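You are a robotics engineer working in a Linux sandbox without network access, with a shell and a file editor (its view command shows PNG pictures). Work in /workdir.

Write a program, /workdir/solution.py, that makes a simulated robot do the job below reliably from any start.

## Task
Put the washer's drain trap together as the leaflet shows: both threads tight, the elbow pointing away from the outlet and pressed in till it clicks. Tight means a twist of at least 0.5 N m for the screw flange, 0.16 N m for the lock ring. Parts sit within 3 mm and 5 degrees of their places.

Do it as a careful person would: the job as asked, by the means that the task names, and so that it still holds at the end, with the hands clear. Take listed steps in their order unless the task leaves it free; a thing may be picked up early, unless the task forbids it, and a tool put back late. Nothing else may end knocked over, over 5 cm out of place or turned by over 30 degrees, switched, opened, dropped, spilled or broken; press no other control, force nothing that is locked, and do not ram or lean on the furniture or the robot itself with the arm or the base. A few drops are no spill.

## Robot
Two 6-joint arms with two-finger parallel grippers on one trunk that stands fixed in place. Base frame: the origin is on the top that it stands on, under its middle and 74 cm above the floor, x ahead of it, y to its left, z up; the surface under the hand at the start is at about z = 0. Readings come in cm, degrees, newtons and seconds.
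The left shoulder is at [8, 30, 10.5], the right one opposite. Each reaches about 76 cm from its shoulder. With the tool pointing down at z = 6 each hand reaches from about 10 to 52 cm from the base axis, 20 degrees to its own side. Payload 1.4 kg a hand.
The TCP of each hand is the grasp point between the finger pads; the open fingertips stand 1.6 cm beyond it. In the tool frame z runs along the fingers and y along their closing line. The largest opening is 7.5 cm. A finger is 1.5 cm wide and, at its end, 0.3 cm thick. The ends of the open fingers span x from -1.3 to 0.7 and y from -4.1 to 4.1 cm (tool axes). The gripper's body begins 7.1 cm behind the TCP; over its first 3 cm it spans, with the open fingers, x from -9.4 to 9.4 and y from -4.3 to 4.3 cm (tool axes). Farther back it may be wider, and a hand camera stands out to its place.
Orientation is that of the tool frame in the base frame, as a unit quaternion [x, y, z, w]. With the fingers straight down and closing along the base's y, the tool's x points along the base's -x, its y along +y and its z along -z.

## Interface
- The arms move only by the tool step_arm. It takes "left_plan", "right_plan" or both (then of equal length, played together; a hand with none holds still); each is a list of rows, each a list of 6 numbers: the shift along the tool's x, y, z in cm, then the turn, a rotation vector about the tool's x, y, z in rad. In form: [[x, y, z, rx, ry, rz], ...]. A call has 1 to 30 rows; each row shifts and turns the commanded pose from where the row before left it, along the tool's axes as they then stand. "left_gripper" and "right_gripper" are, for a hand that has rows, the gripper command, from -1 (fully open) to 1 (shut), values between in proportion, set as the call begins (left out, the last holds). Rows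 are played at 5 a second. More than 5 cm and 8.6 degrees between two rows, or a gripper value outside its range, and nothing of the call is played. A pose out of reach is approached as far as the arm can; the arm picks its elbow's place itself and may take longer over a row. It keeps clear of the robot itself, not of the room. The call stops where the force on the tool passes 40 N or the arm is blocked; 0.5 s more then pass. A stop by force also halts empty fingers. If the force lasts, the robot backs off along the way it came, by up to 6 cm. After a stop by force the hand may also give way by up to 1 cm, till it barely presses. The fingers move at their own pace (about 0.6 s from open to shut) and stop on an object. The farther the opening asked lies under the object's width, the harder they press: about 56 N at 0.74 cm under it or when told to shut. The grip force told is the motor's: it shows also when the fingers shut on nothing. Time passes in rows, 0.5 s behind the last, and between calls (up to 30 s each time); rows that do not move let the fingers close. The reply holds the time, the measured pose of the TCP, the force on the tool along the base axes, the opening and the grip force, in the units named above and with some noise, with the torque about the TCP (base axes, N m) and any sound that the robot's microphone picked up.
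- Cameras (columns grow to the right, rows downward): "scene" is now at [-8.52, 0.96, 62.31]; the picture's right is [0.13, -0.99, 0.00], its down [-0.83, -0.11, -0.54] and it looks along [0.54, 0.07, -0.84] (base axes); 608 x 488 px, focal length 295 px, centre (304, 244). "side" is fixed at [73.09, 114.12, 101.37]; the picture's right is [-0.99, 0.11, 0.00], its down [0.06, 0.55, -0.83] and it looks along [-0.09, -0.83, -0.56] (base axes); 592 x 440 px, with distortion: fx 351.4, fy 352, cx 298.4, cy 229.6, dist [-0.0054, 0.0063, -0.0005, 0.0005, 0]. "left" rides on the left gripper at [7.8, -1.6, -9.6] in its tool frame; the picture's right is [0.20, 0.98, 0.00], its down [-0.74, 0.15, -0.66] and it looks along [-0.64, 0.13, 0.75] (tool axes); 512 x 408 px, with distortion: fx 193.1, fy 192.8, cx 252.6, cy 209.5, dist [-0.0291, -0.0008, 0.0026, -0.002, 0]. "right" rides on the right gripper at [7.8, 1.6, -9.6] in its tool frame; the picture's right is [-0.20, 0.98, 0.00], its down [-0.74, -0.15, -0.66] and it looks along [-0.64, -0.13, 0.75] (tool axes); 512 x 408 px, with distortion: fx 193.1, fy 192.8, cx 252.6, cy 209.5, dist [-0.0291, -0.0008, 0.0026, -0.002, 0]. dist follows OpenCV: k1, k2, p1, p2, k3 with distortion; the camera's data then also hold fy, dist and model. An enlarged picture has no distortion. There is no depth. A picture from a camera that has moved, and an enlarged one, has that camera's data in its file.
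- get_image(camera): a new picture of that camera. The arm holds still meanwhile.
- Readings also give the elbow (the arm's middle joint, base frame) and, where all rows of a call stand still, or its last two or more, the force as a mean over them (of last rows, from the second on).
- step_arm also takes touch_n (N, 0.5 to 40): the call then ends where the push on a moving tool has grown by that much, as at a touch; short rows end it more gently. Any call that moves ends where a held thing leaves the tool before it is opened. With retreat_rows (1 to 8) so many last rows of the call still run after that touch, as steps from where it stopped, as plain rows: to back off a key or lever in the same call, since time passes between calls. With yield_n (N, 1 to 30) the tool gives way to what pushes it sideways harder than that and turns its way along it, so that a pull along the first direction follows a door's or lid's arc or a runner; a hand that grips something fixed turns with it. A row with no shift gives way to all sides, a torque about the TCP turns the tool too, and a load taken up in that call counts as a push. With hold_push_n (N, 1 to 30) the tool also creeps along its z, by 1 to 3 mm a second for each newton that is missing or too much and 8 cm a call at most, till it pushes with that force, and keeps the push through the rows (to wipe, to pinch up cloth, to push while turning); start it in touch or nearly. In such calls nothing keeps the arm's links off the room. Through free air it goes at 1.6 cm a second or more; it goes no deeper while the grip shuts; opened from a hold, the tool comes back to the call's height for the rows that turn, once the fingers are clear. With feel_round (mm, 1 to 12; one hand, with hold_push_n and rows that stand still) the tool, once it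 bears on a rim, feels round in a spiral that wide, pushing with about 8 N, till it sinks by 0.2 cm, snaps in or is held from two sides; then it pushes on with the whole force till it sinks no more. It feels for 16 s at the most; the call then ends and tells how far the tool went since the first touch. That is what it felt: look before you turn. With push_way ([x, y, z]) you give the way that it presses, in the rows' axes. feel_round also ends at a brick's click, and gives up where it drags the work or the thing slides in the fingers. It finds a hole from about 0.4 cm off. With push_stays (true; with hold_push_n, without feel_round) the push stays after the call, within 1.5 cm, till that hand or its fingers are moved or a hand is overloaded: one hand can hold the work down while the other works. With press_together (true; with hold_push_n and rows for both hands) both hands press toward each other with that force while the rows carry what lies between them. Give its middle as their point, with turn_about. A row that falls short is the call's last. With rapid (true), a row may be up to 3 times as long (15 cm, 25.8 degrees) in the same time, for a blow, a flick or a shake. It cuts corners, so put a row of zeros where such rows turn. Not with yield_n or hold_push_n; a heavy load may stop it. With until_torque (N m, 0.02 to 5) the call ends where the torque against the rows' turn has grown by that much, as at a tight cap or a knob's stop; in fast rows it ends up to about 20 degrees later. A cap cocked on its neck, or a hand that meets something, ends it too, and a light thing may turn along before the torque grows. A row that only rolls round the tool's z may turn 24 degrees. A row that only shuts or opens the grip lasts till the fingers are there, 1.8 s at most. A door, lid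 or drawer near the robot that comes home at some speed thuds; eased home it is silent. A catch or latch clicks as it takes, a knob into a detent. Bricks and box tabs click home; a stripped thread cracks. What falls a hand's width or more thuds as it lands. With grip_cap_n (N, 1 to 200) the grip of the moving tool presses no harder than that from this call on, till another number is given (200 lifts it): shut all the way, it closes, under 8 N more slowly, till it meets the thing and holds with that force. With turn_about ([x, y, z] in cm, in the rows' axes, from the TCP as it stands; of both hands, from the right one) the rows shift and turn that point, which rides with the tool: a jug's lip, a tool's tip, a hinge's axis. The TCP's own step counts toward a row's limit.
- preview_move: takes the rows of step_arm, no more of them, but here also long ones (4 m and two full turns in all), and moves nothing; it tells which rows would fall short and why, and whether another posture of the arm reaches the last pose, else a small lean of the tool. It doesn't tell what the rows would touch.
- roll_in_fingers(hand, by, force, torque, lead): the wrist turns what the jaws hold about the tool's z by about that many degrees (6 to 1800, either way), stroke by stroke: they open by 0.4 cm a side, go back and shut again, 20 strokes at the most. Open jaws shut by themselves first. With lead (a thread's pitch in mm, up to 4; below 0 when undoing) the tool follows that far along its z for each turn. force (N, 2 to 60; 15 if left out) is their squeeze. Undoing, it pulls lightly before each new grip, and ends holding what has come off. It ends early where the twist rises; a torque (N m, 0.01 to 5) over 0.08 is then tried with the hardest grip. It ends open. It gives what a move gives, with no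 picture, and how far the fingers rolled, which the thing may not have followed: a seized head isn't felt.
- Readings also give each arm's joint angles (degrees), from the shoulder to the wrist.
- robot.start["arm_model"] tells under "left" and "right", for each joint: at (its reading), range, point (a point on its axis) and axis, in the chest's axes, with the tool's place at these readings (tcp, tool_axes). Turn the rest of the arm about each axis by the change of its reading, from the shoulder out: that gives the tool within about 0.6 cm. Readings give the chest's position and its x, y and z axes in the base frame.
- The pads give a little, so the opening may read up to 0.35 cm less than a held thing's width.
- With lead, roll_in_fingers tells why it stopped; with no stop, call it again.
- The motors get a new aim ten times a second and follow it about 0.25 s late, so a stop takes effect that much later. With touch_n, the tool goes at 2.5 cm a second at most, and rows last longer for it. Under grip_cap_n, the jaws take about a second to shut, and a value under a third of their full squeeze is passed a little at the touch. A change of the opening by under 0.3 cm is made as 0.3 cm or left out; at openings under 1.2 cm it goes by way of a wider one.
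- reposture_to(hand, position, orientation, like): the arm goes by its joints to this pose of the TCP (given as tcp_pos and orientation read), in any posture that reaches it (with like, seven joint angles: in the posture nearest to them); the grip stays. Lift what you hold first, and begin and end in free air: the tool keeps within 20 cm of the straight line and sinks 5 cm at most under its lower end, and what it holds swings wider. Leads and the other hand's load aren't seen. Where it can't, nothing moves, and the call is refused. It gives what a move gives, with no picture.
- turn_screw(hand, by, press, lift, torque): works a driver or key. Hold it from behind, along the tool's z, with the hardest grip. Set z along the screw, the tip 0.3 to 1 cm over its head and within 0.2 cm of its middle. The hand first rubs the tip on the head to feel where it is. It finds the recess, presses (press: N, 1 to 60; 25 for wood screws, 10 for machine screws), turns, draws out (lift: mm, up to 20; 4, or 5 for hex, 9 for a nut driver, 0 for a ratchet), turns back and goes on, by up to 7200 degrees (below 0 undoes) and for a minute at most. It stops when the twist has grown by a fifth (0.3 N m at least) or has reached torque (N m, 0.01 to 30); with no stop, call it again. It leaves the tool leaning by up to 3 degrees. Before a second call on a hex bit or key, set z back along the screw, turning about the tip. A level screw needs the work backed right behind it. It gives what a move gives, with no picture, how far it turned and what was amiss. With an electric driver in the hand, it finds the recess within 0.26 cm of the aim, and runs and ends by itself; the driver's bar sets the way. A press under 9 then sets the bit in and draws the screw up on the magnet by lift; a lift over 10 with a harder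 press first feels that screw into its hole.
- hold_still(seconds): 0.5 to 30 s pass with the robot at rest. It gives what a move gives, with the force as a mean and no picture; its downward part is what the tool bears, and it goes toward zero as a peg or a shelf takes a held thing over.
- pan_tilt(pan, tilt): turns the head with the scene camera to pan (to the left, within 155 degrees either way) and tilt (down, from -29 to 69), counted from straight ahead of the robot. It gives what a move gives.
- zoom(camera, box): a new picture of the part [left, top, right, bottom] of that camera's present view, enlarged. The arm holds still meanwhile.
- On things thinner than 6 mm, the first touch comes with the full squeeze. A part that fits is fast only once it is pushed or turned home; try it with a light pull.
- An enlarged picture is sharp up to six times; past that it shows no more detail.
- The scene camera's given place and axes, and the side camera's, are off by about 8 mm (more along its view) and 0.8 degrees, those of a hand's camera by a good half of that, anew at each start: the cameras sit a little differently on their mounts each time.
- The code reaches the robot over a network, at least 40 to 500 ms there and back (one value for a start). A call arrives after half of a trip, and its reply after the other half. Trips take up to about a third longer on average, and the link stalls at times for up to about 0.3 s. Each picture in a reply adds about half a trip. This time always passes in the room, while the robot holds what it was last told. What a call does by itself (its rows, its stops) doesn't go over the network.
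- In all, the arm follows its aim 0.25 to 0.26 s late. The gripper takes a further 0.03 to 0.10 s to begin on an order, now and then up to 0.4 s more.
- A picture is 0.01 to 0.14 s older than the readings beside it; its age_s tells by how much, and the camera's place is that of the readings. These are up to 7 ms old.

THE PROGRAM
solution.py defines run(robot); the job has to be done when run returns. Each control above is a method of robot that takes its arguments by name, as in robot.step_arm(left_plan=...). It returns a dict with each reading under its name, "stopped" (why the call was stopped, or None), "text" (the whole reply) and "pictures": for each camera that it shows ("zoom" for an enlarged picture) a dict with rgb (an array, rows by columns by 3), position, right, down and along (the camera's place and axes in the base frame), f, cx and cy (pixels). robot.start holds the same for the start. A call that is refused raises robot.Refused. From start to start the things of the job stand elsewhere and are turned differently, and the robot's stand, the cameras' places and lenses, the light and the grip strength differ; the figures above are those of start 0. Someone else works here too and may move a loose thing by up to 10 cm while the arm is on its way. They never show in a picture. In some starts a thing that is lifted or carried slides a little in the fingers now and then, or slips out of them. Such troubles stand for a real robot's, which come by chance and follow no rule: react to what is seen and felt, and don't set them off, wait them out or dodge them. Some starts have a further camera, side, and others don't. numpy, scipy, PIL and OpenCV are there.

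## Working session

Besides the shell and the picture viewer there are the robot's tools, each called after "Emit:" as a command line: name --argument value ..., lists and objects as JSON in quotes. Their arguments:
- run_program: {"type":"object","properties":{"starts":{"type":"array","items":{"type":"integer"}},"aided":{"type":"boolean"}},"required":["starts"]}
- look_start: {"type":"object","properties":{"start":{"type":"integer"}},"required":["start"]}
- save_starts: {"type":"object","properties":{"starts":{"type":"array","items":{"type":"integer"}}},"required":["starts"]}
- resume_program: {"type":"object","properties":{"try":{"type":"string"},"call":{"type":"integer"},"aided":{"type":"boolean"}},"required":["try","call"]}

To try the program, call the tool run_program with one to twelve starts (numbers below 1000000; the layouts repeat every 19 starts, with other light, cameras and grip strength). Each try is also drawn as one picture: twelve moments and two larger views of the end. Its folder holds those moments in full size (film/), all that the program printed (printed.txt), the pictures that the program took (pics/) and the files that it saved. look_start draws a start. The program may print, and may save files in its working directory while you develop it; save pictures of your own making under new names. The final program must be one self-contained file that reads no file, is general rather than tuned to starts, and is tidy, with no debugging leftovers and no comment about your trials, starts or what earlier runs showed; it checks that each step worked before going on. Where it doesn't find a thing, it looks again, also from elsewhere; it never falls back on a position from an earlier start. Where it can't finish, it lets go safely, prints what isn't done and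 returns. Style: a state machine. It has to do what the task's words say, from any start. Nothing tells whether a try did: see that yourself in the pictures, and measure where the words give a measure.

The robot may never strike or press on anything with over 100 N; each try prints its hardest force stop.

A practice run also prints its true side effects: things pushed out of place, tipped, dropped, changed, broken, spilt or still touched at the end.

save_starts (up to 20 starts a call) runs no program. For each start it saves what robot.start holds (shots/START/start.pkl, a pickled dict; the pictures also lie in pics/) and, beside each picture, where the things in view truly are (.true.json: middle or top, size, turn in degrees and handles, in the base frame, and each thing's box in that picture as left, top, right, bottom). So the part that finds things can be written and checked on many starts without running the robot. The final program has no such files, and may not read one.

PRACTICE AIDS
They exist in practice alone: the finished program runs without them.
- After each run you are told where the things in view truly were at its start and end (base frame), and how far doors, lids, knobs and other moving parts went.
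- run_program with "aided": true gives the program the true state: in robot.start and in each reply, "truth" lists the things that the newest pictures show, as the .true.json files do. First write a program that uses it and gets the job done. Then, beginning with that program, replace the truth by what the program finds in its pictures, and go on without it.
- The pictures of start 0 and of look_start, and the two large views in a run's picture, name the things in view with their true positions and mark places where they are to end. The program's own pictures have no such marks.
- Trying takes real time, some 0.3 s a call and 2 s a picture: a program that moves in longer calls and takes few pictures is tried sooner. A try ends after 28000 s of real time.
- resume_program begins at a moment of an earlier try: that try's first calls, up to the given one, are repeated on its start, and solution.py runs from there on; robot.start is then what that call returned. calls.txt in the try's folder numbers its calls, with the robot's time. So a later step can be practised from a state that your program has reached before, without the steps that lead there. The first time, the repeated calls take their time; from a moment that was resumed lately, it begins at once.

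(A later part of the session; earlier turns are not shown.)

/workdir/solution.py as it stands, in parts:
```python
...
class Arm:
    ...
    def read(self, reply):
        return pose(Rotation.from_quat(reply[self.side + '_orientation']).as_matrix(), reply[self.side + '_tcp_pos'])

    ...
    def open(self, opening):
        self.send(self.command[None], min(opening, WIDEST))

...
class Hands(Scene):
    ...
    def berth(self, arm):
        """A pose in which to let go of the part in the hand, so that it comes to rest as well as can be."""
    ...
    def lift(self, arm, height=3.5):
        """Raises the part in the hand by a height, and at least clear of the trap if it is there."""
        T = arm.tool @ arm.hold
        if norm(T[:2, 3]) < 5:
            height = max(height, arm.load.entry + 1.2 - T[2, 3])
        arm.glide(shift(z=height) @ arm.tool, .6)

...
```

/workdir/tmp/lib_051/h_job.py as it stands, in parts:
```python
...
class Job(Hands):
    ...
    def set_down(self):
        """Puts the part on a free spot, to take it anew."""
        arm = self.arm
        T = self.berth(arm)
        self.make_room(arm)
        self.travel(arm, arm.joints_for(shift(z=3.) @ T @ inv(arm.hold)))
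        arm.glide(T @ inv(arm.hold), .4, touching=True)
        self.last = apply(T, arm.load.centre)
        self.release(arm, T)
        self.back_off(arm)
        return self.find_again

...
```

View /workdir/tmp/m.png

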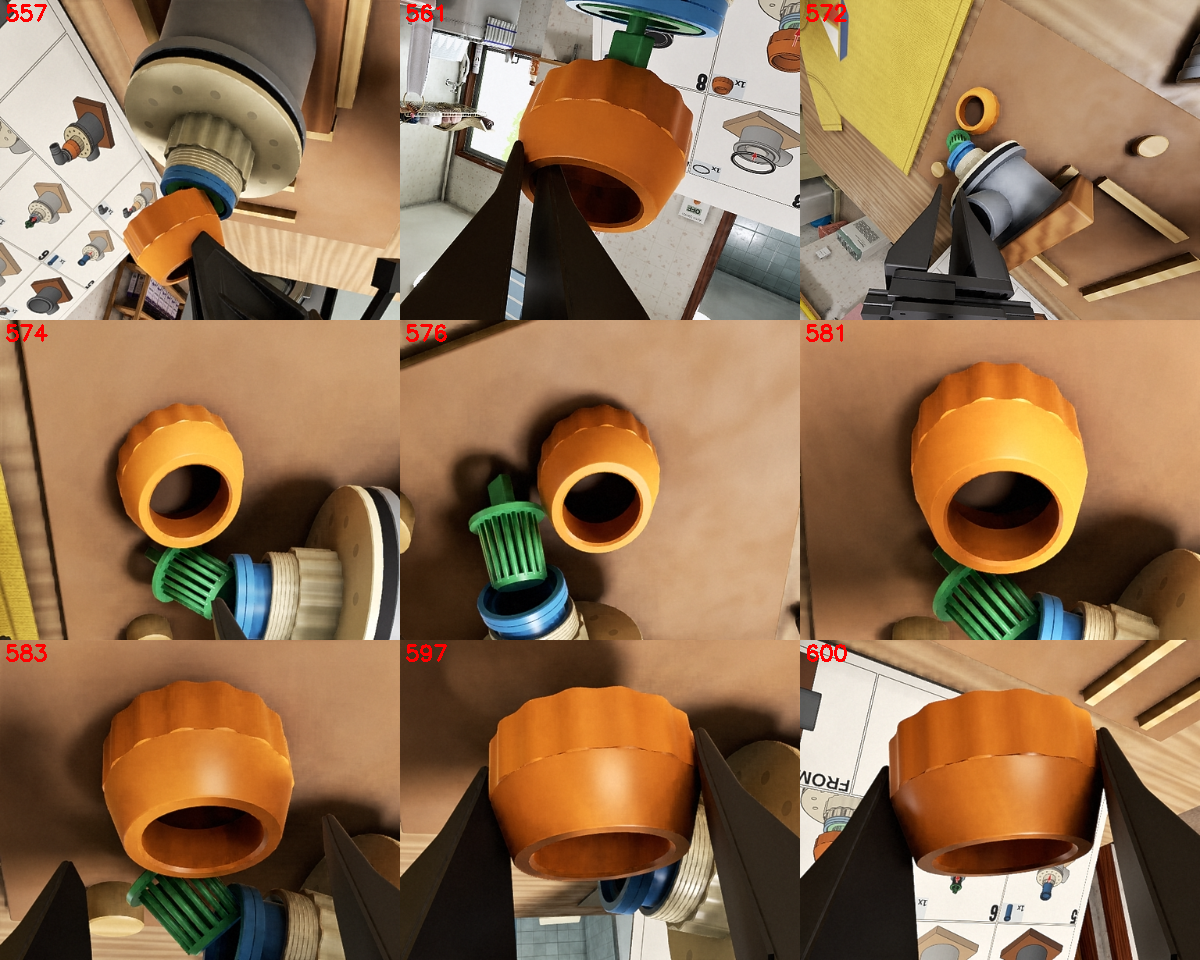

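```bash
cd /workdir && python - <<'E'
p='lib/h_job.py'; s=open(p).read()
old='''        """Puts the part on a free spot, to take it anew."""
        arm = self.arm
        T = self.berth(arm)
'''
new='''        """Puts the part on a free spot, to take it anew. It may hang askew, so it is first raised well clear."""
        arm = self.arm
        T = self.berth(arm)
        with suppress(OutOfReach):
            for _ in range(2):
                self.lift(arm, 2.)
'''
assert old in s; open(p,'w').write(s.replace(old,new))
E
python build.py /workdir/solution.py && cp solution.py tmp/solution_053.py && diff tmp/solution_051.py solution.py; python -m pyflakes solution.py 2>&1 | head -3; awk 'length>120' solution.py | wc -l; python -c "import solution"
```

```text
2304 lines; too long: []
690c690
<             Lathe([(2.5, 0, 0), (2.97, .08, -.4), (2.97, 1.64, 0), (2.94, 1.64, 0), (2.36, 3.4, 1), (1.95, 3.4, 1),
---
>             Lathe([(2.5, 0, -.4), (2.97, .08, -.4), (2.97, 1.64, 0), (2.94, 1.64, 0), (2.36, 3.4, 1), (1.95, 3.4, 1),
1442a1443,1444
> # How a part may have turned between the fingers, in the tool's frame.
> SLIPS = pose(np.array([turn(1, a * DEG) @ turn(0, b * DEG) for a in range(-45, 46, 15) for b in (-10, 0, 10)]))
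1482a1485,1489
> def looseness(tool):
>     """The doubt in the pose of a part in the fingers, which is greatest about their closing line."""
>     return spread(.25, np.array([3, 8, 3]) * DEG, tool[:3, :3])
> 
> 
1678c1685,1688
<         """The pose of a part near the guesses, or None. Less will do for one that the fingers are felt to hold."""
---
>         """The pose of a part near the guesses, or None. One that the fingers are felt to hold may have turned between
>         them, and less will do for it."""
>         holders = [arm.tool for arm in self.arms if arm.load is part and arm.width > EMPTY]
>         searches = [(tool @ SLIPS @ inv(tool) @ guesses[0], looseness(tool), 1., .07, 2) for tool in holders]
1680,1684c1690,1694
<         if found.score < part.match + .05:
<             wider = locate(views, part, guesses, 8 * doubt, reach + .7, .07, broods + 3)
<             found = wider if wider.score > found.score + .04 and wider.evidence > found.evidence else found
<         held = any(arm.load is part and arm.width > EMPTY for arm in self.arms)
<         seen = found.score > .2 if held else found.score > min(.8 * part.match, .27) and part.suits(found)
---
>         for search in searches + [(guesses, 8 * doubt, reach + .7, .07, broods + 3)]:
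>             if found.score < part.match + .05:
>                 wider = locate(views, part, *search)
>                 found = wider if wider.score > found.score + .04 and wider.evidence > found.evidence else found
>         seen = found.score > .2 if holders else found.score > min(.8 * part.match, .27) and part.suits(found)
1786,1787c1796
<         doubt = spread(.25, np.array([3, 8, 3]) * DEG, arm.tool[:3, :3]) * (1 + 5 * widely)
<         T = self.see_part([view], part, [guess], doubt, 1. + widely, 2 + 3 * widely)
---
>         T = self.see_part([view], part, [guess], looseness(arm.tool) * (1 + 5 * widely), 1. + widely, 2 + 3 * widely)
2256c2265
<         """Puts the part on a free spot, to take it anew."""
---
>         """Puts the part on a free spot, to take it anew. It may hang askew, so it is first raised well clear."""
2258a2268,2270
>         with suppress(OutOfReach):
>             for _ in range(2):
>                 self.lift(arm, 2.)
python3.13: No module named pyflakes
0
```

Emit:
run_program --starts '[155,174,123,124,125,126,127,128,129,130,131,132]'

```text
start 155: the program ran to its end; ended at 1315 s after 742 calls; force stops 0; side effects: none; picture: runs/053_start155/film.png
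truly, at the start (base frame, cm): water seal cup middle [44.7, -8.7, 3.7], turned 51.0 degrees; flange gasket middle [40.0, 28.0, 2.4], turned -90.0 degrees; odour pipe middle [32.4, -8.1, 5.6], turned 96.0 degrees; lint basket middle [15.8, 18.5, 1.8], turned -94.0 degrees; rubber bush middle [18.2, 8.7, 1.1], turned 106.0 degrees; screw flange middle [20.0, -15.7, 3.2], turned 116.0 degrees; lock ring middle [19.7, 34.7, 2.3], turned 161.0 degrees; hose elbow middle [15.2, -0.5, 1.7], turned 28.0 degrees; yellow t-shirt middle [35.0, -48.1, 0.2], its own corners (two of the hem, then the upper outer ends) [[51.7, -25.0, 0.2], [18.4, -25.0, 0.2], [9.8, -59.6, 0.3], [60.2, -59.6, 0.3]], the middle of its top edge [35.0, -68.4, 0.2], 100% lying open; trap pot middle [36.5, 7.6, 5.5], turned -90.0 degrees; trap board middle [34.5, 7.0, 1.5], turned -90.0 degrees; trap leaflet middle [61.7, 14.8, 13.3], turned -90.0 degrees; clothes tray middle [65.6, 17.2, -16.7], turned -90.0 degrees
truly, at the end (base frame, cm): water seal cup middle [36.5, 7.0, 6.3], turned 71.0 degrees; flange gasket middle [36.5, 6.9, 10.0], turned -49.0 degrees; odour pipe middle [36.6, 6.9, 10.0], turned 118.0 degrees; lint basket middle [36.6, 6.9, 13.7], turned 118.0 degrees; rubber bush middle [36.5, 6.9, 16.1], turned 134.0 degrees; screw flange middle [36.5, 6.9, 11.5], turned 163.0 degrees; lock ring middle [36.5, 6.9, 14.7], turned -23.0 degrees; hose elbow middle [36.5, 4.8, 18.2], turned -90.0 degrees; yellow t-shirt middle [35.0, -48.1, 0.2], its own corners (two of the hem, then the upper outer ends) [[51.7, -25.0, 0.2], [18.4, -25.0, 0.2], [9.8, -59.6, 0.3], [60.2, -59.6, 0.3]], the middle of its top edge [35.0, -68.4, 0.2], 100% lying open; trap pot middle [36.5, 7.5, 5.5], turned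 -91.0 degrees; trap board middle [34.5, 7.0, 1.5], turned -90.0 degrees
Setback: the fingers did not get round the elbow.
The drain trap is put together.

start 174: the program ran to its end; ended at 1432 s after 768 calls; force stops 0; side effects: none; picture: runs/053_start174/film.png
truly, at the start (base frame, cm): water seal cup middle [44.7, -8.7, 3.7], turned 51.0 degrees; flange gasket middle [40.0, 28.0, 2.4], turned -90.0 degrees; odour pipe middle [32.4, -8.1, 5.6], turned 96.0 degrees; lint basket middle [15.8, 18.5, 1.8], turned -94.0 degrees; rubber bush middle [18.2, 8.7, 1.1], turned 106.0 degrees; screw flange middle [20.0, -15.7, 3.2], turned 116.0 degrees; lock ring middle [19.7, 34.7, 2.3], turned 161.0 degrees; hose elbow middle [15.2, -0.5, 1.7], turned 28.0 degrees; yellow t-shirt middle [35.0, -48.1, 0.2], its own corners (two of the hem, then the upper outer ends) [[51.7, -25.0, 0.2], [18.4, -25.0, 0.2], [9.8, -59.6, 0.3], [60.2, -59.6, 0.3]], the middle of its top edge [35.0, -68.4, 0.2], 100% lying open; trap pot middle [36.5, 7.6, 5.5], turned -90.0 degrees; trap board middle [34.5, 7.0, 1.5], turned -90.0 degrees; trap leaflet middle [61.7, 14.8, 13.3], turned -90.0 degrees
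truly, at the end (base frame, cm): water seal cup middle [36.6, 7.0, 6.3], turned 72.0 degrees; flange gasket middle [36.5, 7.1, 10.0], turned -44.0 degrees; odour pipe middle [36.4, 7.1, 10.0], turned 117.0 degrees; lint basket middle [36.4, 7.0, 13.7], turned 131.0 degrees; rubber bush middle [36.5, 7.1, 16.1], turned 130.0 degrees; screw flange middle [36.5, 7.1, 11.5], turned 164.0 degrees; lock ring middle [36.5, 7.1, 14.7], turned -9.0 degrees; hose elbow middle [36.5, 5.0, 18.2], turned -89.0 degrees; yellow t-shirt middle [35.0, -48.1, 0.2], its own corners (two of the hem, then the upper outer ends) [[51.7, -25.0, 0.2], [18.4, -25.0, 0.2], [9.8, -59.6, 0.3], [60.2, -59.6, 0.3]], the middle of its top edge [35.0, -68.4, 0.2], 100% lying open; trap pot middle [36.5, 7.7, 5.5], turned -90.0 degrees; trap board middle [34.5, 7.0, 1.5], turned -90.0 degrees
Setback: the left arm cannot get there.
Setback: the left arm cannot get there.
The drain trap is put together.

start 123: the program ran to its end; ended at 1286 s after 832 calls; force stops 0; side effects: none; picture: runs/053_start123/film.png
truly, at the start (base frame, cm): water seal cup middle [41.3, -8.2, 3.7], turned 158.0 degrees; flange gasket middle [40.0, 28.0, 2.4], turned -90.0 degrees; odour pipe middle [38.7, -18.4, 5.6], turned -153.0 degrees; lint basket middle [15.4, 22.0, 1.8], turned -118.0 degrees; rubber bush middle [13.5, 11.8, 1.1], turned 104.0 degrees; screw flange middle [23.9, -14.5, 3.3], turned -149.0 degrees; lock ring middle [20.1, 33.0, 2.4], turned -153.0 degrees; hose elbow middle [14.8, 2.6, 1.7], turned 170.0 degrees; yellow t-shirt middle [35.0, -48.1, 0.2], its own corners (two of the hem, then the upper outer ends) [[51.7, -25.0, 0.2], [18.4, -25.0, 0.2], [9.8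, -59.6, 0.3], [60.2, -59.6, 0.3]], the middle of its top edge [35.0, -68.4, 0.2], 100% lying open; trap pot middle [36.5, 7.6, 5.5], turned -90.0 degrees; trap board middle [34.5, 7.0, 1.5], turned -90.0 degrees; trap leaflet middle [63.7, 7.8, 13.3], turned -86.0 degrees; clothes tray middle [65.6, 17.2, -16.7], turned -90.0 degrees
truly, at the end (base frame, cm): water seal cup middle [36.6, 7.0, 6.3], turned 178.0 degrees; flange gasket middle [36.5, 7.1, 10.0], turned -59.0 degrees; odour pipe middle [36.5, 7.0, 10.0], turned -108.0 degrees; lint basket middle [36.4, 7.0, 13.7], turned 111.0 degrees; rubber bush middle [36.5, 7.0, 16.1], turned 122.0 degrees; screw flange middle [36.5, 7.0, 11.5], turned -133.0 degrees; lock ring middle [36.5, 7.0, 14.7], turned -131.0 degrees; hose elbow middle [36.6, 4.9, 18.2], turned -89.0 degrees; yellow t-shirt middle [35.0, -48.1, 0.2], its own corners (two of the hem, then the upper outer ends) [[51.7, -25.0, 0.2], [18.4, -25.0, 0.2], [9.8, -59.6, 0.3], [60.2, -59.6, 0.3]], the middle of its top edge [35.0, -68.4, 0.2], 100% lying open; trap pot middle [36.5, 7.6, 5.5], turned -90.0 degrees; trap board middle [34.5, 7.0, 1.5], turned -90.0 degrees
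Setback: the fingers did not take the cup.
Setback: the pipe caught on its way in.
Setback: the basket sits badly in the fingers.
Setback: the basket sits badly in the fingers.
Setback: no way to take the elbow.
Setback: no way to take the elbow.
The drain trap is put together.

start 124: the program ran to its end; ended at 1283 s after 749 calls; force stops 0; side effects: none; picture: runs/053_start124/film.png
truly, at the start (base frame, cm): water seal cup middle [40.3, -18.4, 3.7], turned -52.0 degrees; flange gasket middle [40.0, 18.0, 2.4], turned -90.0 degrees; odour pipe middle [38.7, -27.5, 5.6], turned -151.0 degrees; lint basket middle [14.6, -1.5, 2.7], turned -119.0 degrees; rubber bush middle [24.1, 10.9, 2.0], turned -23.0 degrees; screw flange middle [25.0, -25.3, 3.3], turned 171.0 degrees; lock ring middle [25.8, 24.0, 2.6], turned 81.0 degrees; hose elbow middle [15.9, -11.9, 1.7], turned -113.0 degrees; trap pot middle [36.5, -2.4, 5.5], turned -90.0 degrees; trap board middle [34.5, -3.0, 1.5], turned -90.0 degrees; yellow t-shirt middle [35.0, -58.1, 0.2], its own corners (two of the hem, then the upper outer ends) [[51.7, -35.0, 0.2], [18.4, -35.0, 0.2], [9.8, -69.6, 0.3], [60.2, -69.6, 0.3]], the middle of its top edge [35.0, -78.4, 0.2], 100% lying open; trap leaflet middle [62.2, 3.6, 13.3], turned -90.0 degrees
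truly, at the end (base frame, cm): water seal cup middle [36.6, -3.0, 6.3], turned -44.0 degrees; flange gasket middle [36.4, -3.0, 10.0], turned -22.0 degrees; odour pipe middle [36.6, -3.0, 10.0], turned -119.0 degrees; lint basket middle [36.5, -3.1, 13.7], turned -161.0 degrees; rubber bush middle [36.6, -3.0, 16.1], turned -27.0 degrees; screw flange middle [36.5, -3.0, 11.5], turned -144.0 degrees; lock ring middle [36.5, -3.0, 14.7], turned 20.0 degrees; hose elbow middle [36.5, -5.1, 18.2], turned -90.0 degrees; yellow t-shirt middle [35.0, -58.1, 0.2], its own corners (two of the hem, then the upper outer ends) [[51.7, -35.0, 0.2], [18.4, -35.0, 0.2], [9.8, -69.6, 0.3], [60.2, -69.6, 0.3]], the middle of its top edge [35.0, -78.4, 0.2], 100% lying open
Setback: the gasket is not in its place.
The drain trap is put together.

start 125: the program ran to its end; ended at 1131 s after 704 calls; force stops 0; side effects: none; picture: runs/053_start125/film.png
truly, at the start (base frame, cm): water seal cup middle [42.5, -17.5, 3.7], turned -90.0 degrees; flange gasket middle [40.0, 18.0, 2.4], turned -90.0 degrees; odour pipe middle [42.9, -27.4, 5.6], turned -82.0 degrees; lint basket middle [12.7, -3.0, 2.7], turned 107.0 degrees; rubber bush middle [24.5, 1.0, 2.0], turned -90.0 degrees; screw flange middle [29.7, -24.8, 3.3], turned -166.0 degrees; lock ring middle [24.9, 19.2, 2.6], turned -19.0 degrees; hose elbow middle [17.6, -12.1, 1.9], turned 175.0 degrees; trap pot middle [36.5, -2.4, 5.5], turned -90.0 degrees; trap board middle [34.5, -3.0, 1.5], turned -90.0 degrees; yellow t-shirt middle [35.0, -58.1, 0.2], its own corners (two of the hem, then the upper outer ends) [[51.7, -35.0, 0.2], [18.4, -35.0, 0.2], [9.8, -69.6, 0.3], [60.2, -69.6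, 0.3]], the middle of its top edge [35.0, -78.4, 0.2], 100% lying open; trap leaflet middle [64.2, -8.7, 13.3], turned -99.0 degrees
truly, at the end (base frame, cm): water seal cup middle [36.7, -3.0, 6.3], turned -67.0 degrees; flange gasket middle [36.7, -2.9, 10.0], turned -49.0 degrees; odour pipe middle [36.8, -2.9, 10.0], turned -42.0 degrees; lint basket middle [36.8, -2.8, 13.7], turned 59.0 degrees; rubber bush middle [36.7, -3.0, 16.1], turned -109.0 degrees; screw flange middle [36.7, -2.9, 11.5], turned -132.0 degrees; lock ring middle [36.7, -2.9, 14.7], turned -94.0 degrees; hose elbow middle [36.7, -5.0, 18.2], turned -90.0 degrees; yellow t-shirt middle [35.0, -58.1, 0.2], its own corners (two of the hem, then the upper outer ends) [[51.7, -35.0, 0.2], [18.4, -35.0, 0.2], [9.8, -69.6, 0.3], [60.2, -69.6, 0.3]], the middle of its top edge [35.0, -78.4, 0.2], 100% lying open; trap pot middle [36.7, -2.3, 5.5], turned -90.0 degrees; trap board middle [34.7, -2.9, 1.5], turned -90.0 degrees
Setback: no way to take the elbow.
The drain trap is put together.

start 126: the program ran to its end; ended at 1306 s after 683 calls; force stops 0; side effects: none; picture: runs/053_start126/film.png
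truly, at the start (base frame, cm): water seal cup middle [36.0, -21.2, 3.7], turned -75.0 degrees; flange gasket middle [35.0, 18.0, 2.4], turned -90.0 degrees; odour pipe middle [42.8, -30.2, 5.6], turned -32.0 degrees; lint basket middle [16.7, -0.1, 3.6], turned 34.0 degrees; rubber bush middle [7.8, 8.6, 1.1], turned -151.0 degrees; screw flange middle [23.5, -25.8, 3.3], turned -90.0 degrees; lock ring middle [15.0, 24.3, 2.4], turned -90.0 degrees; hose elbow middle [18.5, -13.1, 2.6], turned 141.0 degrees; trap pot middle [31.5, -2.4, 5.5], turned -90.0 degrees; trap board middle [29.5, -3.0, 1.5], turned -90.0 degrees; yellow t-shirt middle [30.0, -58.1, 0.2], its own corners (two of the hem, then the upper outer ends) [[46.7, -35.0, 0.2], [13.4, -35.0, 0.2], [4.8, -69.6, 0.3], [55.2, -69.6, 0.3]], the middle of its top edge [30.0, -78.4, 0.2], 100% lying open; trap leaflet middle [58.7, 0.7, 13.3], turned -85.0 degrees
truly, at the end (base frame, cm): water seal cup middle [31.5, -2.8, 6.3], turned -45.0 degrees; flange gasket middle [31.4, -2.9, 10.0], turned -69.0 degrees; odour pipe middle [31.4, -2.9, 10.0], turned 9.0 degrees; lint basket middle [31.4, -2.8, 13.7], turned 4.0 degrees; rubber bush middle [31.4, -3.0, 16.1], turned -152.0 degrees; screw flange middle [31.4, -2.9, 11.5], turned -34.0 degrees; lock ring middle [31.4, -2.9, 14.7], turned 156.0 degrees; hose elbow middle [31.4, -5.0, 18.2], turned -90.0 degrees; yellow t-shirt middle [30.0, -58.1, 0.2], its own corners (two of the hem, then the upper outer ends) [[46.7, -35.0, 0.2], [13.4, -35.0, 0.2], [4.8, -69.6, 0.3], [55.2, -69.6, 0.3]], the middle of its top edge [30.0, -78.4, 0.2], 100% lying open; trap pot middle [31.4, -2.3, 5.5], turned -91.0 degrees; trap board middle [29.5, -3.0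, 1.5], turned -90.0 degrees
Setback: the elbow sits badly in the fingers.
The drain trap is put together.

start 127: the simulator could not run this start; take another

start 128: the program ran to its end; ended at 1442 s after 800 calls; force stops 0; side effects: none; picture: runs/053_start128/film.png
truly, at the start (base frame, cm): water seal cup middle [39.6, -7.2, 3.7], turned 122.0 degrees; flange gasket middle [35.0, 28.0, 2.4], turned -90.0 degrees; odour pipe middle [42.5, -20.3, 5.6], turned -90.0 degrees; lint basket middle [7.3, 15.1, 2.7], turned -136.0 degrees; rubber bush middle [9.7, 7.7, 1.1], turned -69.0 degrees; screw flange middle [23.5, -15.8, 3.3], turned -90.0 degrees; lock ring middle [22.8, 34.5, 2.6], turned -24.0 degrees; hose elbow middle [19.5, -0.2, 3.9], turned -90.0 degrees; yellow t-shirt middle [30.0, -48.1, 0.2], its own corners (two of the hem, then the upper outer ends) [[46.7, -25.0, 0.2], [13.4, -25.0, 0.2], [4.8, -59.6, 0.3], [55.2, -59.6, 0.3]], the middle of its top edge [30.0, -68.4, 0.2], 100% lying open; trap pot middle [31.5, 7.6, 5.5], turned -90.0 degrees; trap leaflet middle [60.1, 13.9, 13.3], turned -96.0 degrees; trap board middle [29.5, 7.0, 1.5], turned -90.0 degrees; folded green t-shirt middle [60.9, 17.5, -14.4], turned 1.0 degrees; clothes tray middle [60.6, 17.2, -16.7], turned -90.0 degrees
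truly, at the end (base frame, cm): flange gasket middle [31.3, 7.0, 10.0], turned -28.0 degrees; odour pipe middle [31.4, 7.1, 10.0], turned -49.0 degrees; lint basket middle [31.4, 7.1, 13.7], turned 123.0 degrees; rubber bush middle [31.4, 7.1, 16.1], turned -30.0 degrees; screw flange middle [31.4, 7.0, 11.5], turned -71.0 degrees; lock ring middle [31.4, 7.0, 14.7], turned -114.0 degrees; hose elbow middle [31.4, 4.9, 18.2], turned -90.0 degrees; yellow t-shirt middle [30.0, -48.1, 0.2], its own corners (two of the hem, then the upper outer ends) [[46.7, -25.0, 0.2], [13.4, -25.0, 0.2], [4.8, -59.6, 0.3], [55.2, -59.6, 0.3]], the middle of its top edge [30.0, -68.4, 0.2], 100% lying open; trap pot middle [31.4, 7.6, 5.5], turned -90.0 degrees; trap board middle [29.5, 7.0, 1.5], turned -90.0 degrees
Setback: the left hand lost what it held.
Setback: the elbow could not be lined up.
The drain trap is put together.

start 129: the program ran to its end; ended at 1065 s after 651 calls; force stops 0; side effects: none; picture: runs/053_start129/film.png
truly, at the start (base frame, cm): water seal cup middle [42.5, -17.5, 3.7], turned -90.0 degrees; flange gasket middle [40.0, 18.0, 2.4], turned -90.0 degrees; odour pipe middle [47.0, -25.8, 5.6], turned 113.0 degrees; lint basket middle [12.1, 12.1, 2.7], turned 163.0 degrees; rubber bush middle [13.3, -1.6, 1.1], turned 34.0 degrees; screw flange middle [32.2, -21.5, 3.3], turned 177.0 degrees; lock ring middle [22.1, 17.6, 2.6], turned 155.0 degrees; hose elbow middle [19.5, -17.8, 2.3], turned -115.0 degrees; trap pot middle [36.5, -2.4, 5.5], turned -90.0 degrees; trap board middle [34.5, -3.0, 1.5], turned -90.0 degrees; yellow t-shirt middle [35.0, -58.1, 0.2], its own corners (two of the hem, then the upper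 outer ends) [[51.7, -35.0, 0.2], [18.4, -35.0, 0.2], [9.8, -69.6, 0.3], [60.2, -69.6, 0.3]], the middle of its top edge [35.0, -78.4, 0.2], 100% lying open; trap leaflet middle [65.6, -1.2, 13.3], turned -96.0 degrees
truly, at the end (base frame, cm): water seal cup middle [36.6, -2.9, 6.3], turned -70.0 degrees; flange gasket middle [36.5, -3.0, 10.0], turned -59.0 degrees; odour pipe middle [36.5, -2.9, 10.0], turned 153.0 degrees; lint basket middle [36.5, -2.8, 13.7], turned 125.0 degrees; rubber bush middle [36.5, -2.9, 16.1], turned -10.0 degrees; screw flange middle [36.5, -3.0, 11.5], turned -169.0 degrees; lock ring middle [36.5, -3.0, 14.7], turned 92.0 degrees; hose elbow middle [36.5, -5.1, 18.2], turned -90.0 degrees; yellow t-shirt middle [35.0, -58.1, 0.2], its own corners (two of the hem, then the upper outer ends) [[51.7, -35.0, 0.2], [18.4, -35.0, 0.2], [9.8, -69.6, 0.3], [60.2, -69.6, 0.3]], the middle of its top edge [35.0, -78.4, 0.2], 100% lying open
Setback: the fingers did not take the elbow.
The drain trap is put together.

start 130: the program ran to its end; ended at 1080 s after 697 calls; force stops 0; side effects: none; picture: runs/053_start130/film.png
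truly, at the start (base frame, cm): water seal cup middle [40.0, -18.9, 3.7], turned 117.0 degrees; flange gasket middle [40.0, 18.0, 2.4], turned -90.0 degrees; odour pipe middle [37.6, -28.5, 5.6], turned -10.0 degrees; lint basket middle [17.6, 6.2, 2.7], turned 80.0 degrees; rubber bush middle [16.9, -1.7, 1.1], turned 70.0 degrees; screw flange middle [22.6, -25.9, 3.3], turned 47.0 degrees; lock ring middle [22.6, 16.9, 2.6], turned -89.0 degrees; hose elbow middle [17.3, -12.2, 1.7], turned -70.0 degrees; trap pot middle [36.5, -2.4, 5.5], turned -90.0 degrees; trap board middle [34.5, -3.0, 1.5], turned -90.0 degrees; yellow t-shirt middle [35.0, -58.1, 0.2], its own corners (two of the hem, then the upper outer ends) [[51.7, -35.0, 0.2], [18.4, -35.0, 0.2], [9.8, -69.6, 0.3], [60.2, -69.6, 0.3]], the middle of its top edge [35.0, -78.4, 0.2], 100% lying open; trap leaflet middle [63.6, 1.7, 13.3], turned -86.0 degrees
truly, at the end (base frame, cm): water seal cup middle [36.6, -2.9, 6.3], turned 135.0 degrees; flange gasket middle [36.6, -3.0, 10.0], turned -73.0 degrees; odour pipe middle [36.5, -3.0, 10.0], turned 31.0 degrees; rubber bush middle [36.5, -3.0, 16.1], turned 38.0 degrees; screw flange middle [36.5, -3.0, 11.5], turned 111.0 degrees; lock ring middle [36.5, -3.0, 14.7], turned -114.0 degrees; hose elbow middle [36.5, -5.1, 18.2], turned -90.0 degrees; yellow t-shirt middle [35.0, -58.1, 0.2], its own corners (two of the hem, then the upper outer ends) [[51.7, -35.0, 0.2], [18.4, -35.0, 0.2], [9.8, -69.6, 0.3], [60.2, -69.6, 0.3]], the middle of its top edge [35.0, -78.4, 0.2], 100% lying open; trap pot middle [36.5, -2.4, 5.5], turned -91.0 degrees; trap board middle [34.5, -3.0, 1.5], turned -90.0 degrees
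Setback: the basket caught on its way in.
The drain trap is put together.

start 131: the program ran to its end; ended at 1135 s after 713 calls; force stops 0; side effects: none; picture: runs/053_start131/film.png
truly, at the start (base frame, cm): water seal cup middle [37.1, -30.6, 3.7], turned -72.0 degrees; flange gasket middle [40.0, 18.0, 2.4], turned -90.0 degrees; odour pipe middle [33.9, -19.7, 5.6], turned 139.0 degrees; lint basket middle [11.1, -2.1, 2.7], turned -83.0 degrees; rubber bush middle [12.4, 6.5, 1.1], turned 48.0 degrees; screw flange middle [21.3, -25.8, 3.3], turned 145.0 degrees; lock ring middle [21.9, 18.0, 2.6], turned -118.0 degrees; hose elbow middle [20.8, -11.1, 2.5], turned -20.0 degrees; trap pot middle [36.5, -2.4, 5.5], turned -90.0 degrees; trap board middle [34.5, -3.0, 1.5], turned -90.0 degrees; trap leaflet middle [61.5, -8.5, 13.3], turned -87.0 degrees; yellow t-shirt middle [35.0, -58.1, 0.2], its own corners (two of the hem, then the upper outer ends) [[51.7, -35.0, 0.2], [18.4, -35.0, 0.2], [9.8, -69.6, 0.3], [60.2, -69.6, 0.3]], the middle of its top edge [35.0, -78.4, 0.2], 100% lying open
truly, at the end (base frame, cm): water seal cup middle [36.6, -3.0, 6.3], turned -34.0 degrees; flange gasket middle [36.6, -3.0, 10.0], turned -67.0 degrees; odour pipe middle [36.6, -3.0, 10.0], turned 157.0 degrees; lint basket middle [36.6, -2.9, 13.7], turned 129.0 degrees; rubber bush middle [36.5, -3.0, 16.1], turned 12.0 degrees; screw flange middle [36.5, -3.0, 11.5], turned -151.0 degrees; lock ring middle [36.5, -3.0, 14.7], turned 154.0 degrees; hose elbow middle [36.5, -5.1, 18.2], turned -90.0 degrees; yellow t-shirt middle [35.0, -58.1, 0.2], its own corners (two of the hem, then the upper outer ends) [[51.7, -35.0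, 0.2], [18.4, -35.0, 0.2], [9.8, -69.6, 0.3], [60.2, -69.6, 0.3]], the middle of its top edge [35.0, -78.4, 0.2], 100% lying open; trap pot middle [36.5, -2.4, 5.5], turned -91.0 degrees
Setback: the right hand lost what it held.
The drain trap is put together.

start 132: the program ran to its end; ended at 1225 s after 716 calls; force stops 0; side effects: none; picture: runs/053_start132/film.png
truly, at the start (base frame, cm): water seal cup middle [35.3, -24.4, 3.7], turned 124.0 degrees; flange gasket middle [40.0, 13.0, 2.4], turned -90.0 degrees; odour pipe middle [46.3, -26.6, 5.6], turned -74.0 degrees; lint basket middle [23.6, 7.4, 3.6], turned 25.0 degrees; rubber bush middle [13.0, 4.7, 1.1], turned 139.0 degrees; screw flange middle [23.1, -28.8, 3.3], turned 178.0 degrees; lock ring middle [25.3, 15.3, 2.6], turned -179.0 degrees; hose elbow middle [17.3, -12.3, 1.7], turned 82.0 degrees; trap pot middle [36.5, -7.4, 5.5], turned -90.0 degrees; trap board middle [34.5, -8.0, 1.5], turned -90.0 degrees; trap leaflet middle [63.1, -12.8, 13.3], turned -92.0 degrees; yellow t-shirt middle [35.0, -63.1, 0.2], its own corners (two of the hem, then the upper outer ends) [[51.7, -40.0, 0.2], [18.4, -40.0, 0.2], [9.8, -74.6, 0.3], [60.2, -74.6, 0.3]], the middle of its top edge [35.0, -83.4, 0.2], 100% lying open
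truly, at the end (base frame, cm): water seal cup middle [36.7, -8.2, 6.3], turned 140.0 degrees; flange gasket middle [36.6, -8.1, 10.0], turned -81.0 degrees; odour pipe middle [36.7, -8.1, 10.0], turned -46.0 degrees; lint basket middle [36.8, -8.1, 13.7], turned 3.0 degrees; rubber bush middle [36.6, -8.0, 16.1], turned 104.0 degrees; screw flange middle [36.6, -8.1, 11.5], turned -134.0 degrees; lock ring middle [36.6, -8.1, 14.7], turned 114.0 degrees; hose elbow middle [36.6, -10.2, 18.2], turned -90.0 degrees; yellow t-shirt middle [35.0, -63.1, 0.2], its own corners (two of the hem, then the upper outer ends) [[51.7, -40.0, 0.2], [18.4, -40.0, 0.2], [9.8, -74.6, 0.3], [60.2, -74.6, 0.3]], the middle of its top edge [35.0, -83.4, 0.2], 100% lying open; trap pot middle [36.6, -7.5, 5.5], turned -90.0 degrees; trap board middle [34.5, -8.0, 1.5], turned -90.0 degrees
Setback: the right hand lost what it held.
Setback: no way to take the elbow.
Setback: no way to take the elbow.
The drain trap is put together.
```

```bash
cd /workdir && cmp solution.py tmp/solution_053.py && cmp solution.py runs/053_start128/solution.py && echo "same as tested"; python - <<'E'
import cv2,glob,numpy as np
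def pics(s):
    fs=sorted(glob.glob('runs/053_start%d/pics/*_zoom.png'%s),key=lambda f:int(f.split('/')[-1].split('_')[0]))
    return fs
def share(f,lo,hi):
    h=cv2.cvtColor(cv2.imread(f),cv2.COLOR_BGR2HSV); return cv2.inRange(h,lo,hi).mean()/255
def tile(fs,w=230,h=184,n=6):
    ims=[cv2.putText(cv2.resize(cv2.imread(f),(w,h)),f.split('/')[-1][:3],(5,18),0,.6,(0,0,255),2) for f in fs]
    while len(ims)%n: ims.append(ims[0]*0)
    return np.vstack([np.hstack(ims[i:i+n]) for i in range(0,len(ims),n)])
a=pics(128); b=pics(130); print(len(a),len(b))
cv2.imwrite('tmp/m.png',tile(a[46:94:2]))
cv2.imwrite('tmp/m2.png',tile(b[-96:-24:3]))
E
```

```text
same as tested
224 205
```

View /workdir/tmp/m.png

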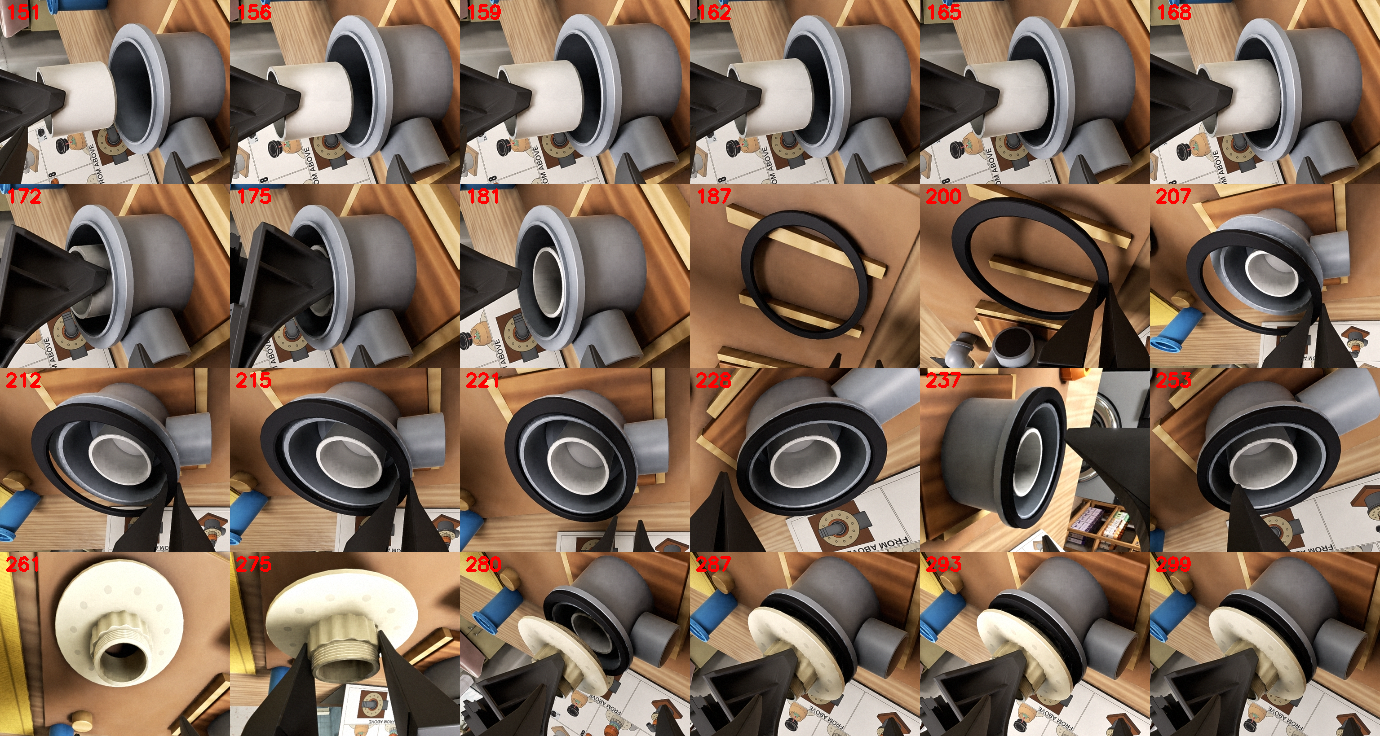

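View /workdir/tmp/m2.png

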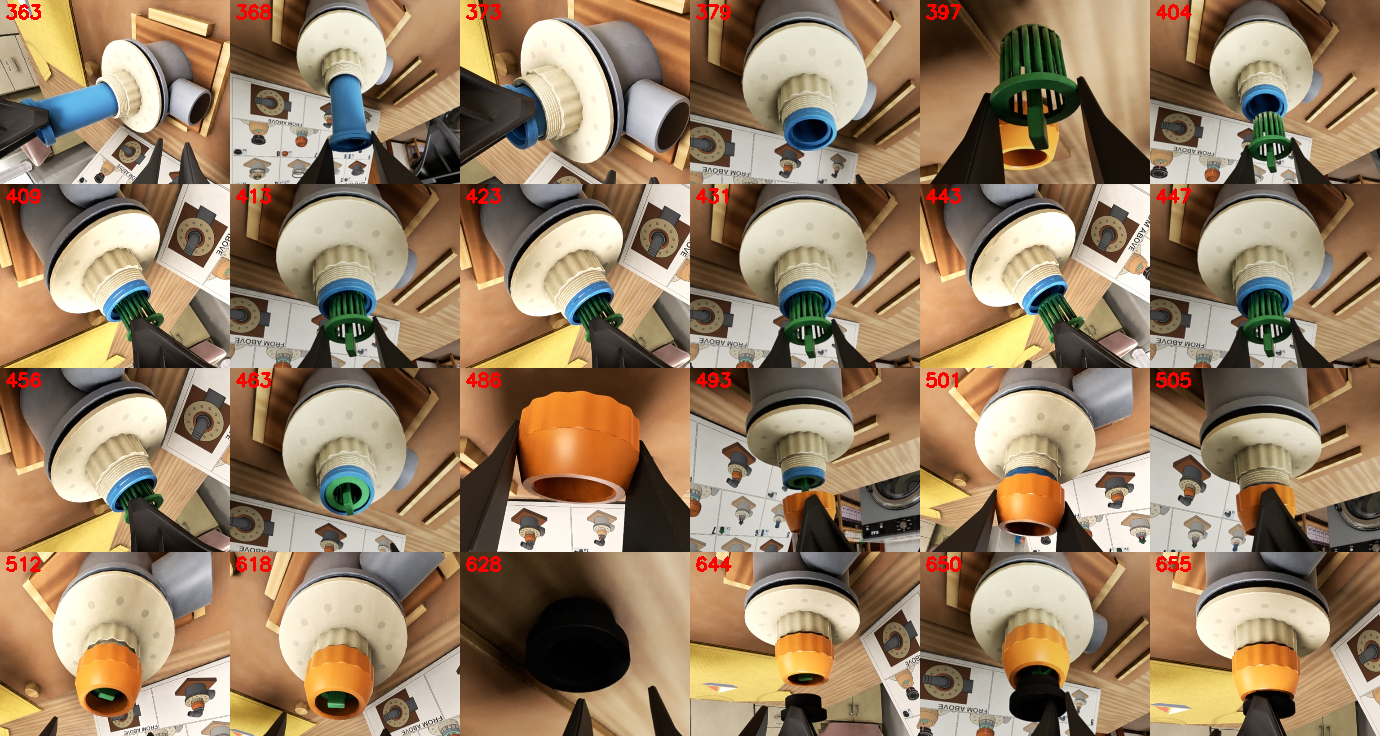

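```bash
cd /workdir && grep -nEi "^(import|from) |truth|pickle|debug|TODO|trial|start [0-9]|print\(" solution.py; python - <<'E'
import cv2,glob,numpy as np
ims=[]
for s in (155,174,123,124,125,126,128,129,130,131,132):
    f=sorted(glob.glob('runs/053_start%d/film/*.png'%s))[-1]
    ims.append(cv2.putText(cv2.resize(cv2.imread(f),(380,290)),str(s),(5,22),0,.7,(0,0,255),2))
ims.append(ims[0]*0)
cv2.imwrite('tmp/m.png',np.vstack([np.hstack(ims[i:i+4]) for i in range(0,12,4)]))
E
```

```text
6:import re
7:from bisect import insort
8:from contextlib import suppress
9:from dataclasses import dataclass, replace
10:from itertools import compress, islice, product
11:from operator import itemgetter
13:import cv2
14:import numpy as np
15:from numpy.lib.stride_tricks import sliding_window_view
16:from scipy.optimize import least_squares
17:from scipy.spatial import ConvexHull
18:from scipy.spatial.transform import Rotation
1902:        print('Setback: %s.' % setback)
2296:        print('Not done: %s.' % '; '.join(self.faults) if self.faults else 'The drain trap is put together.')
```

View /workdir/tmp/m.png

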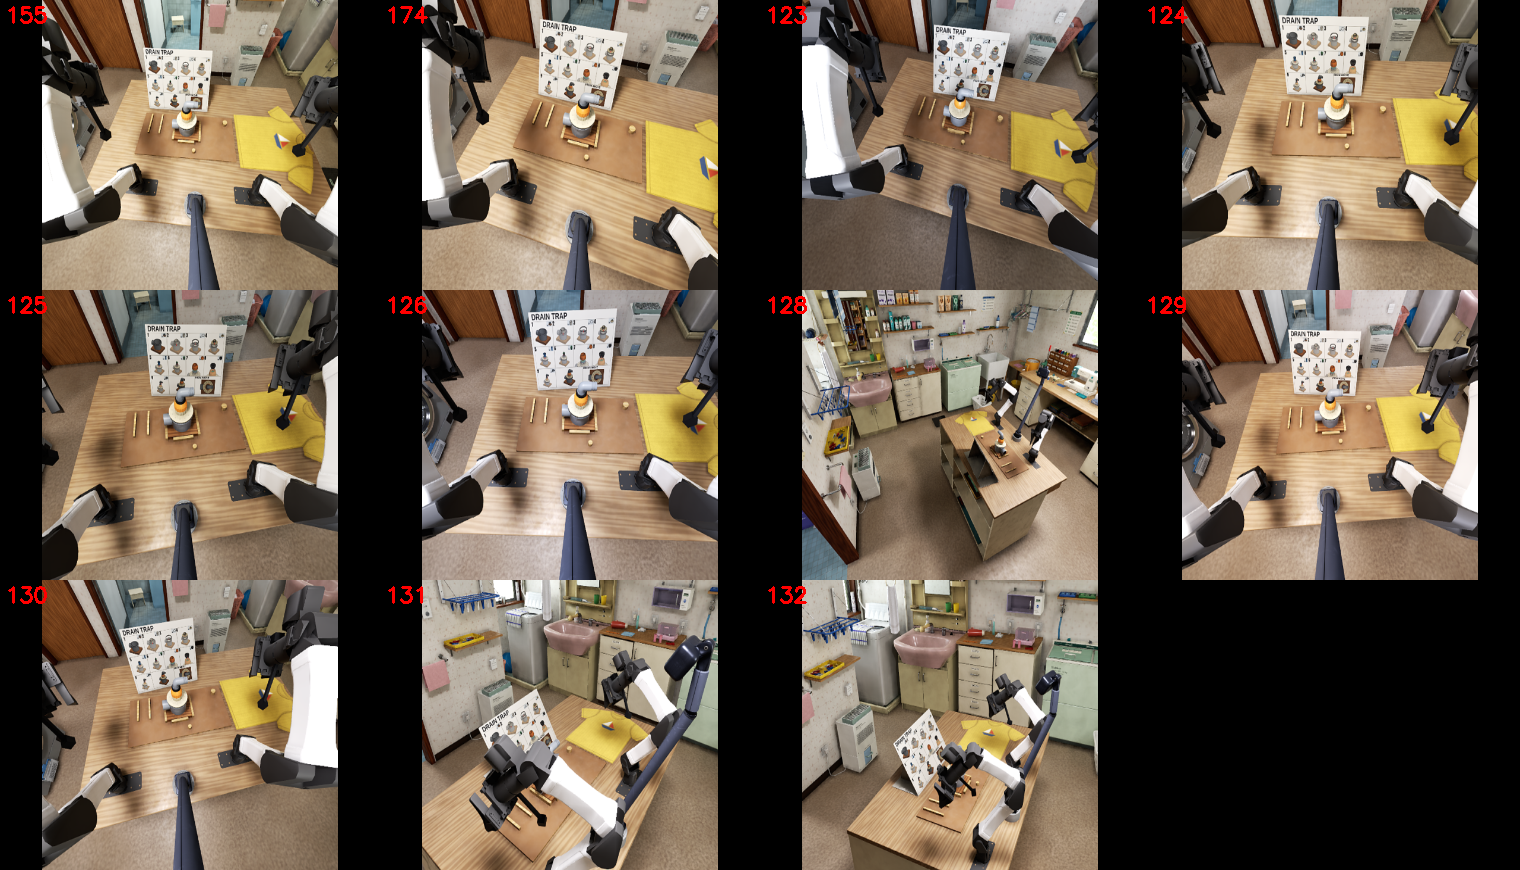

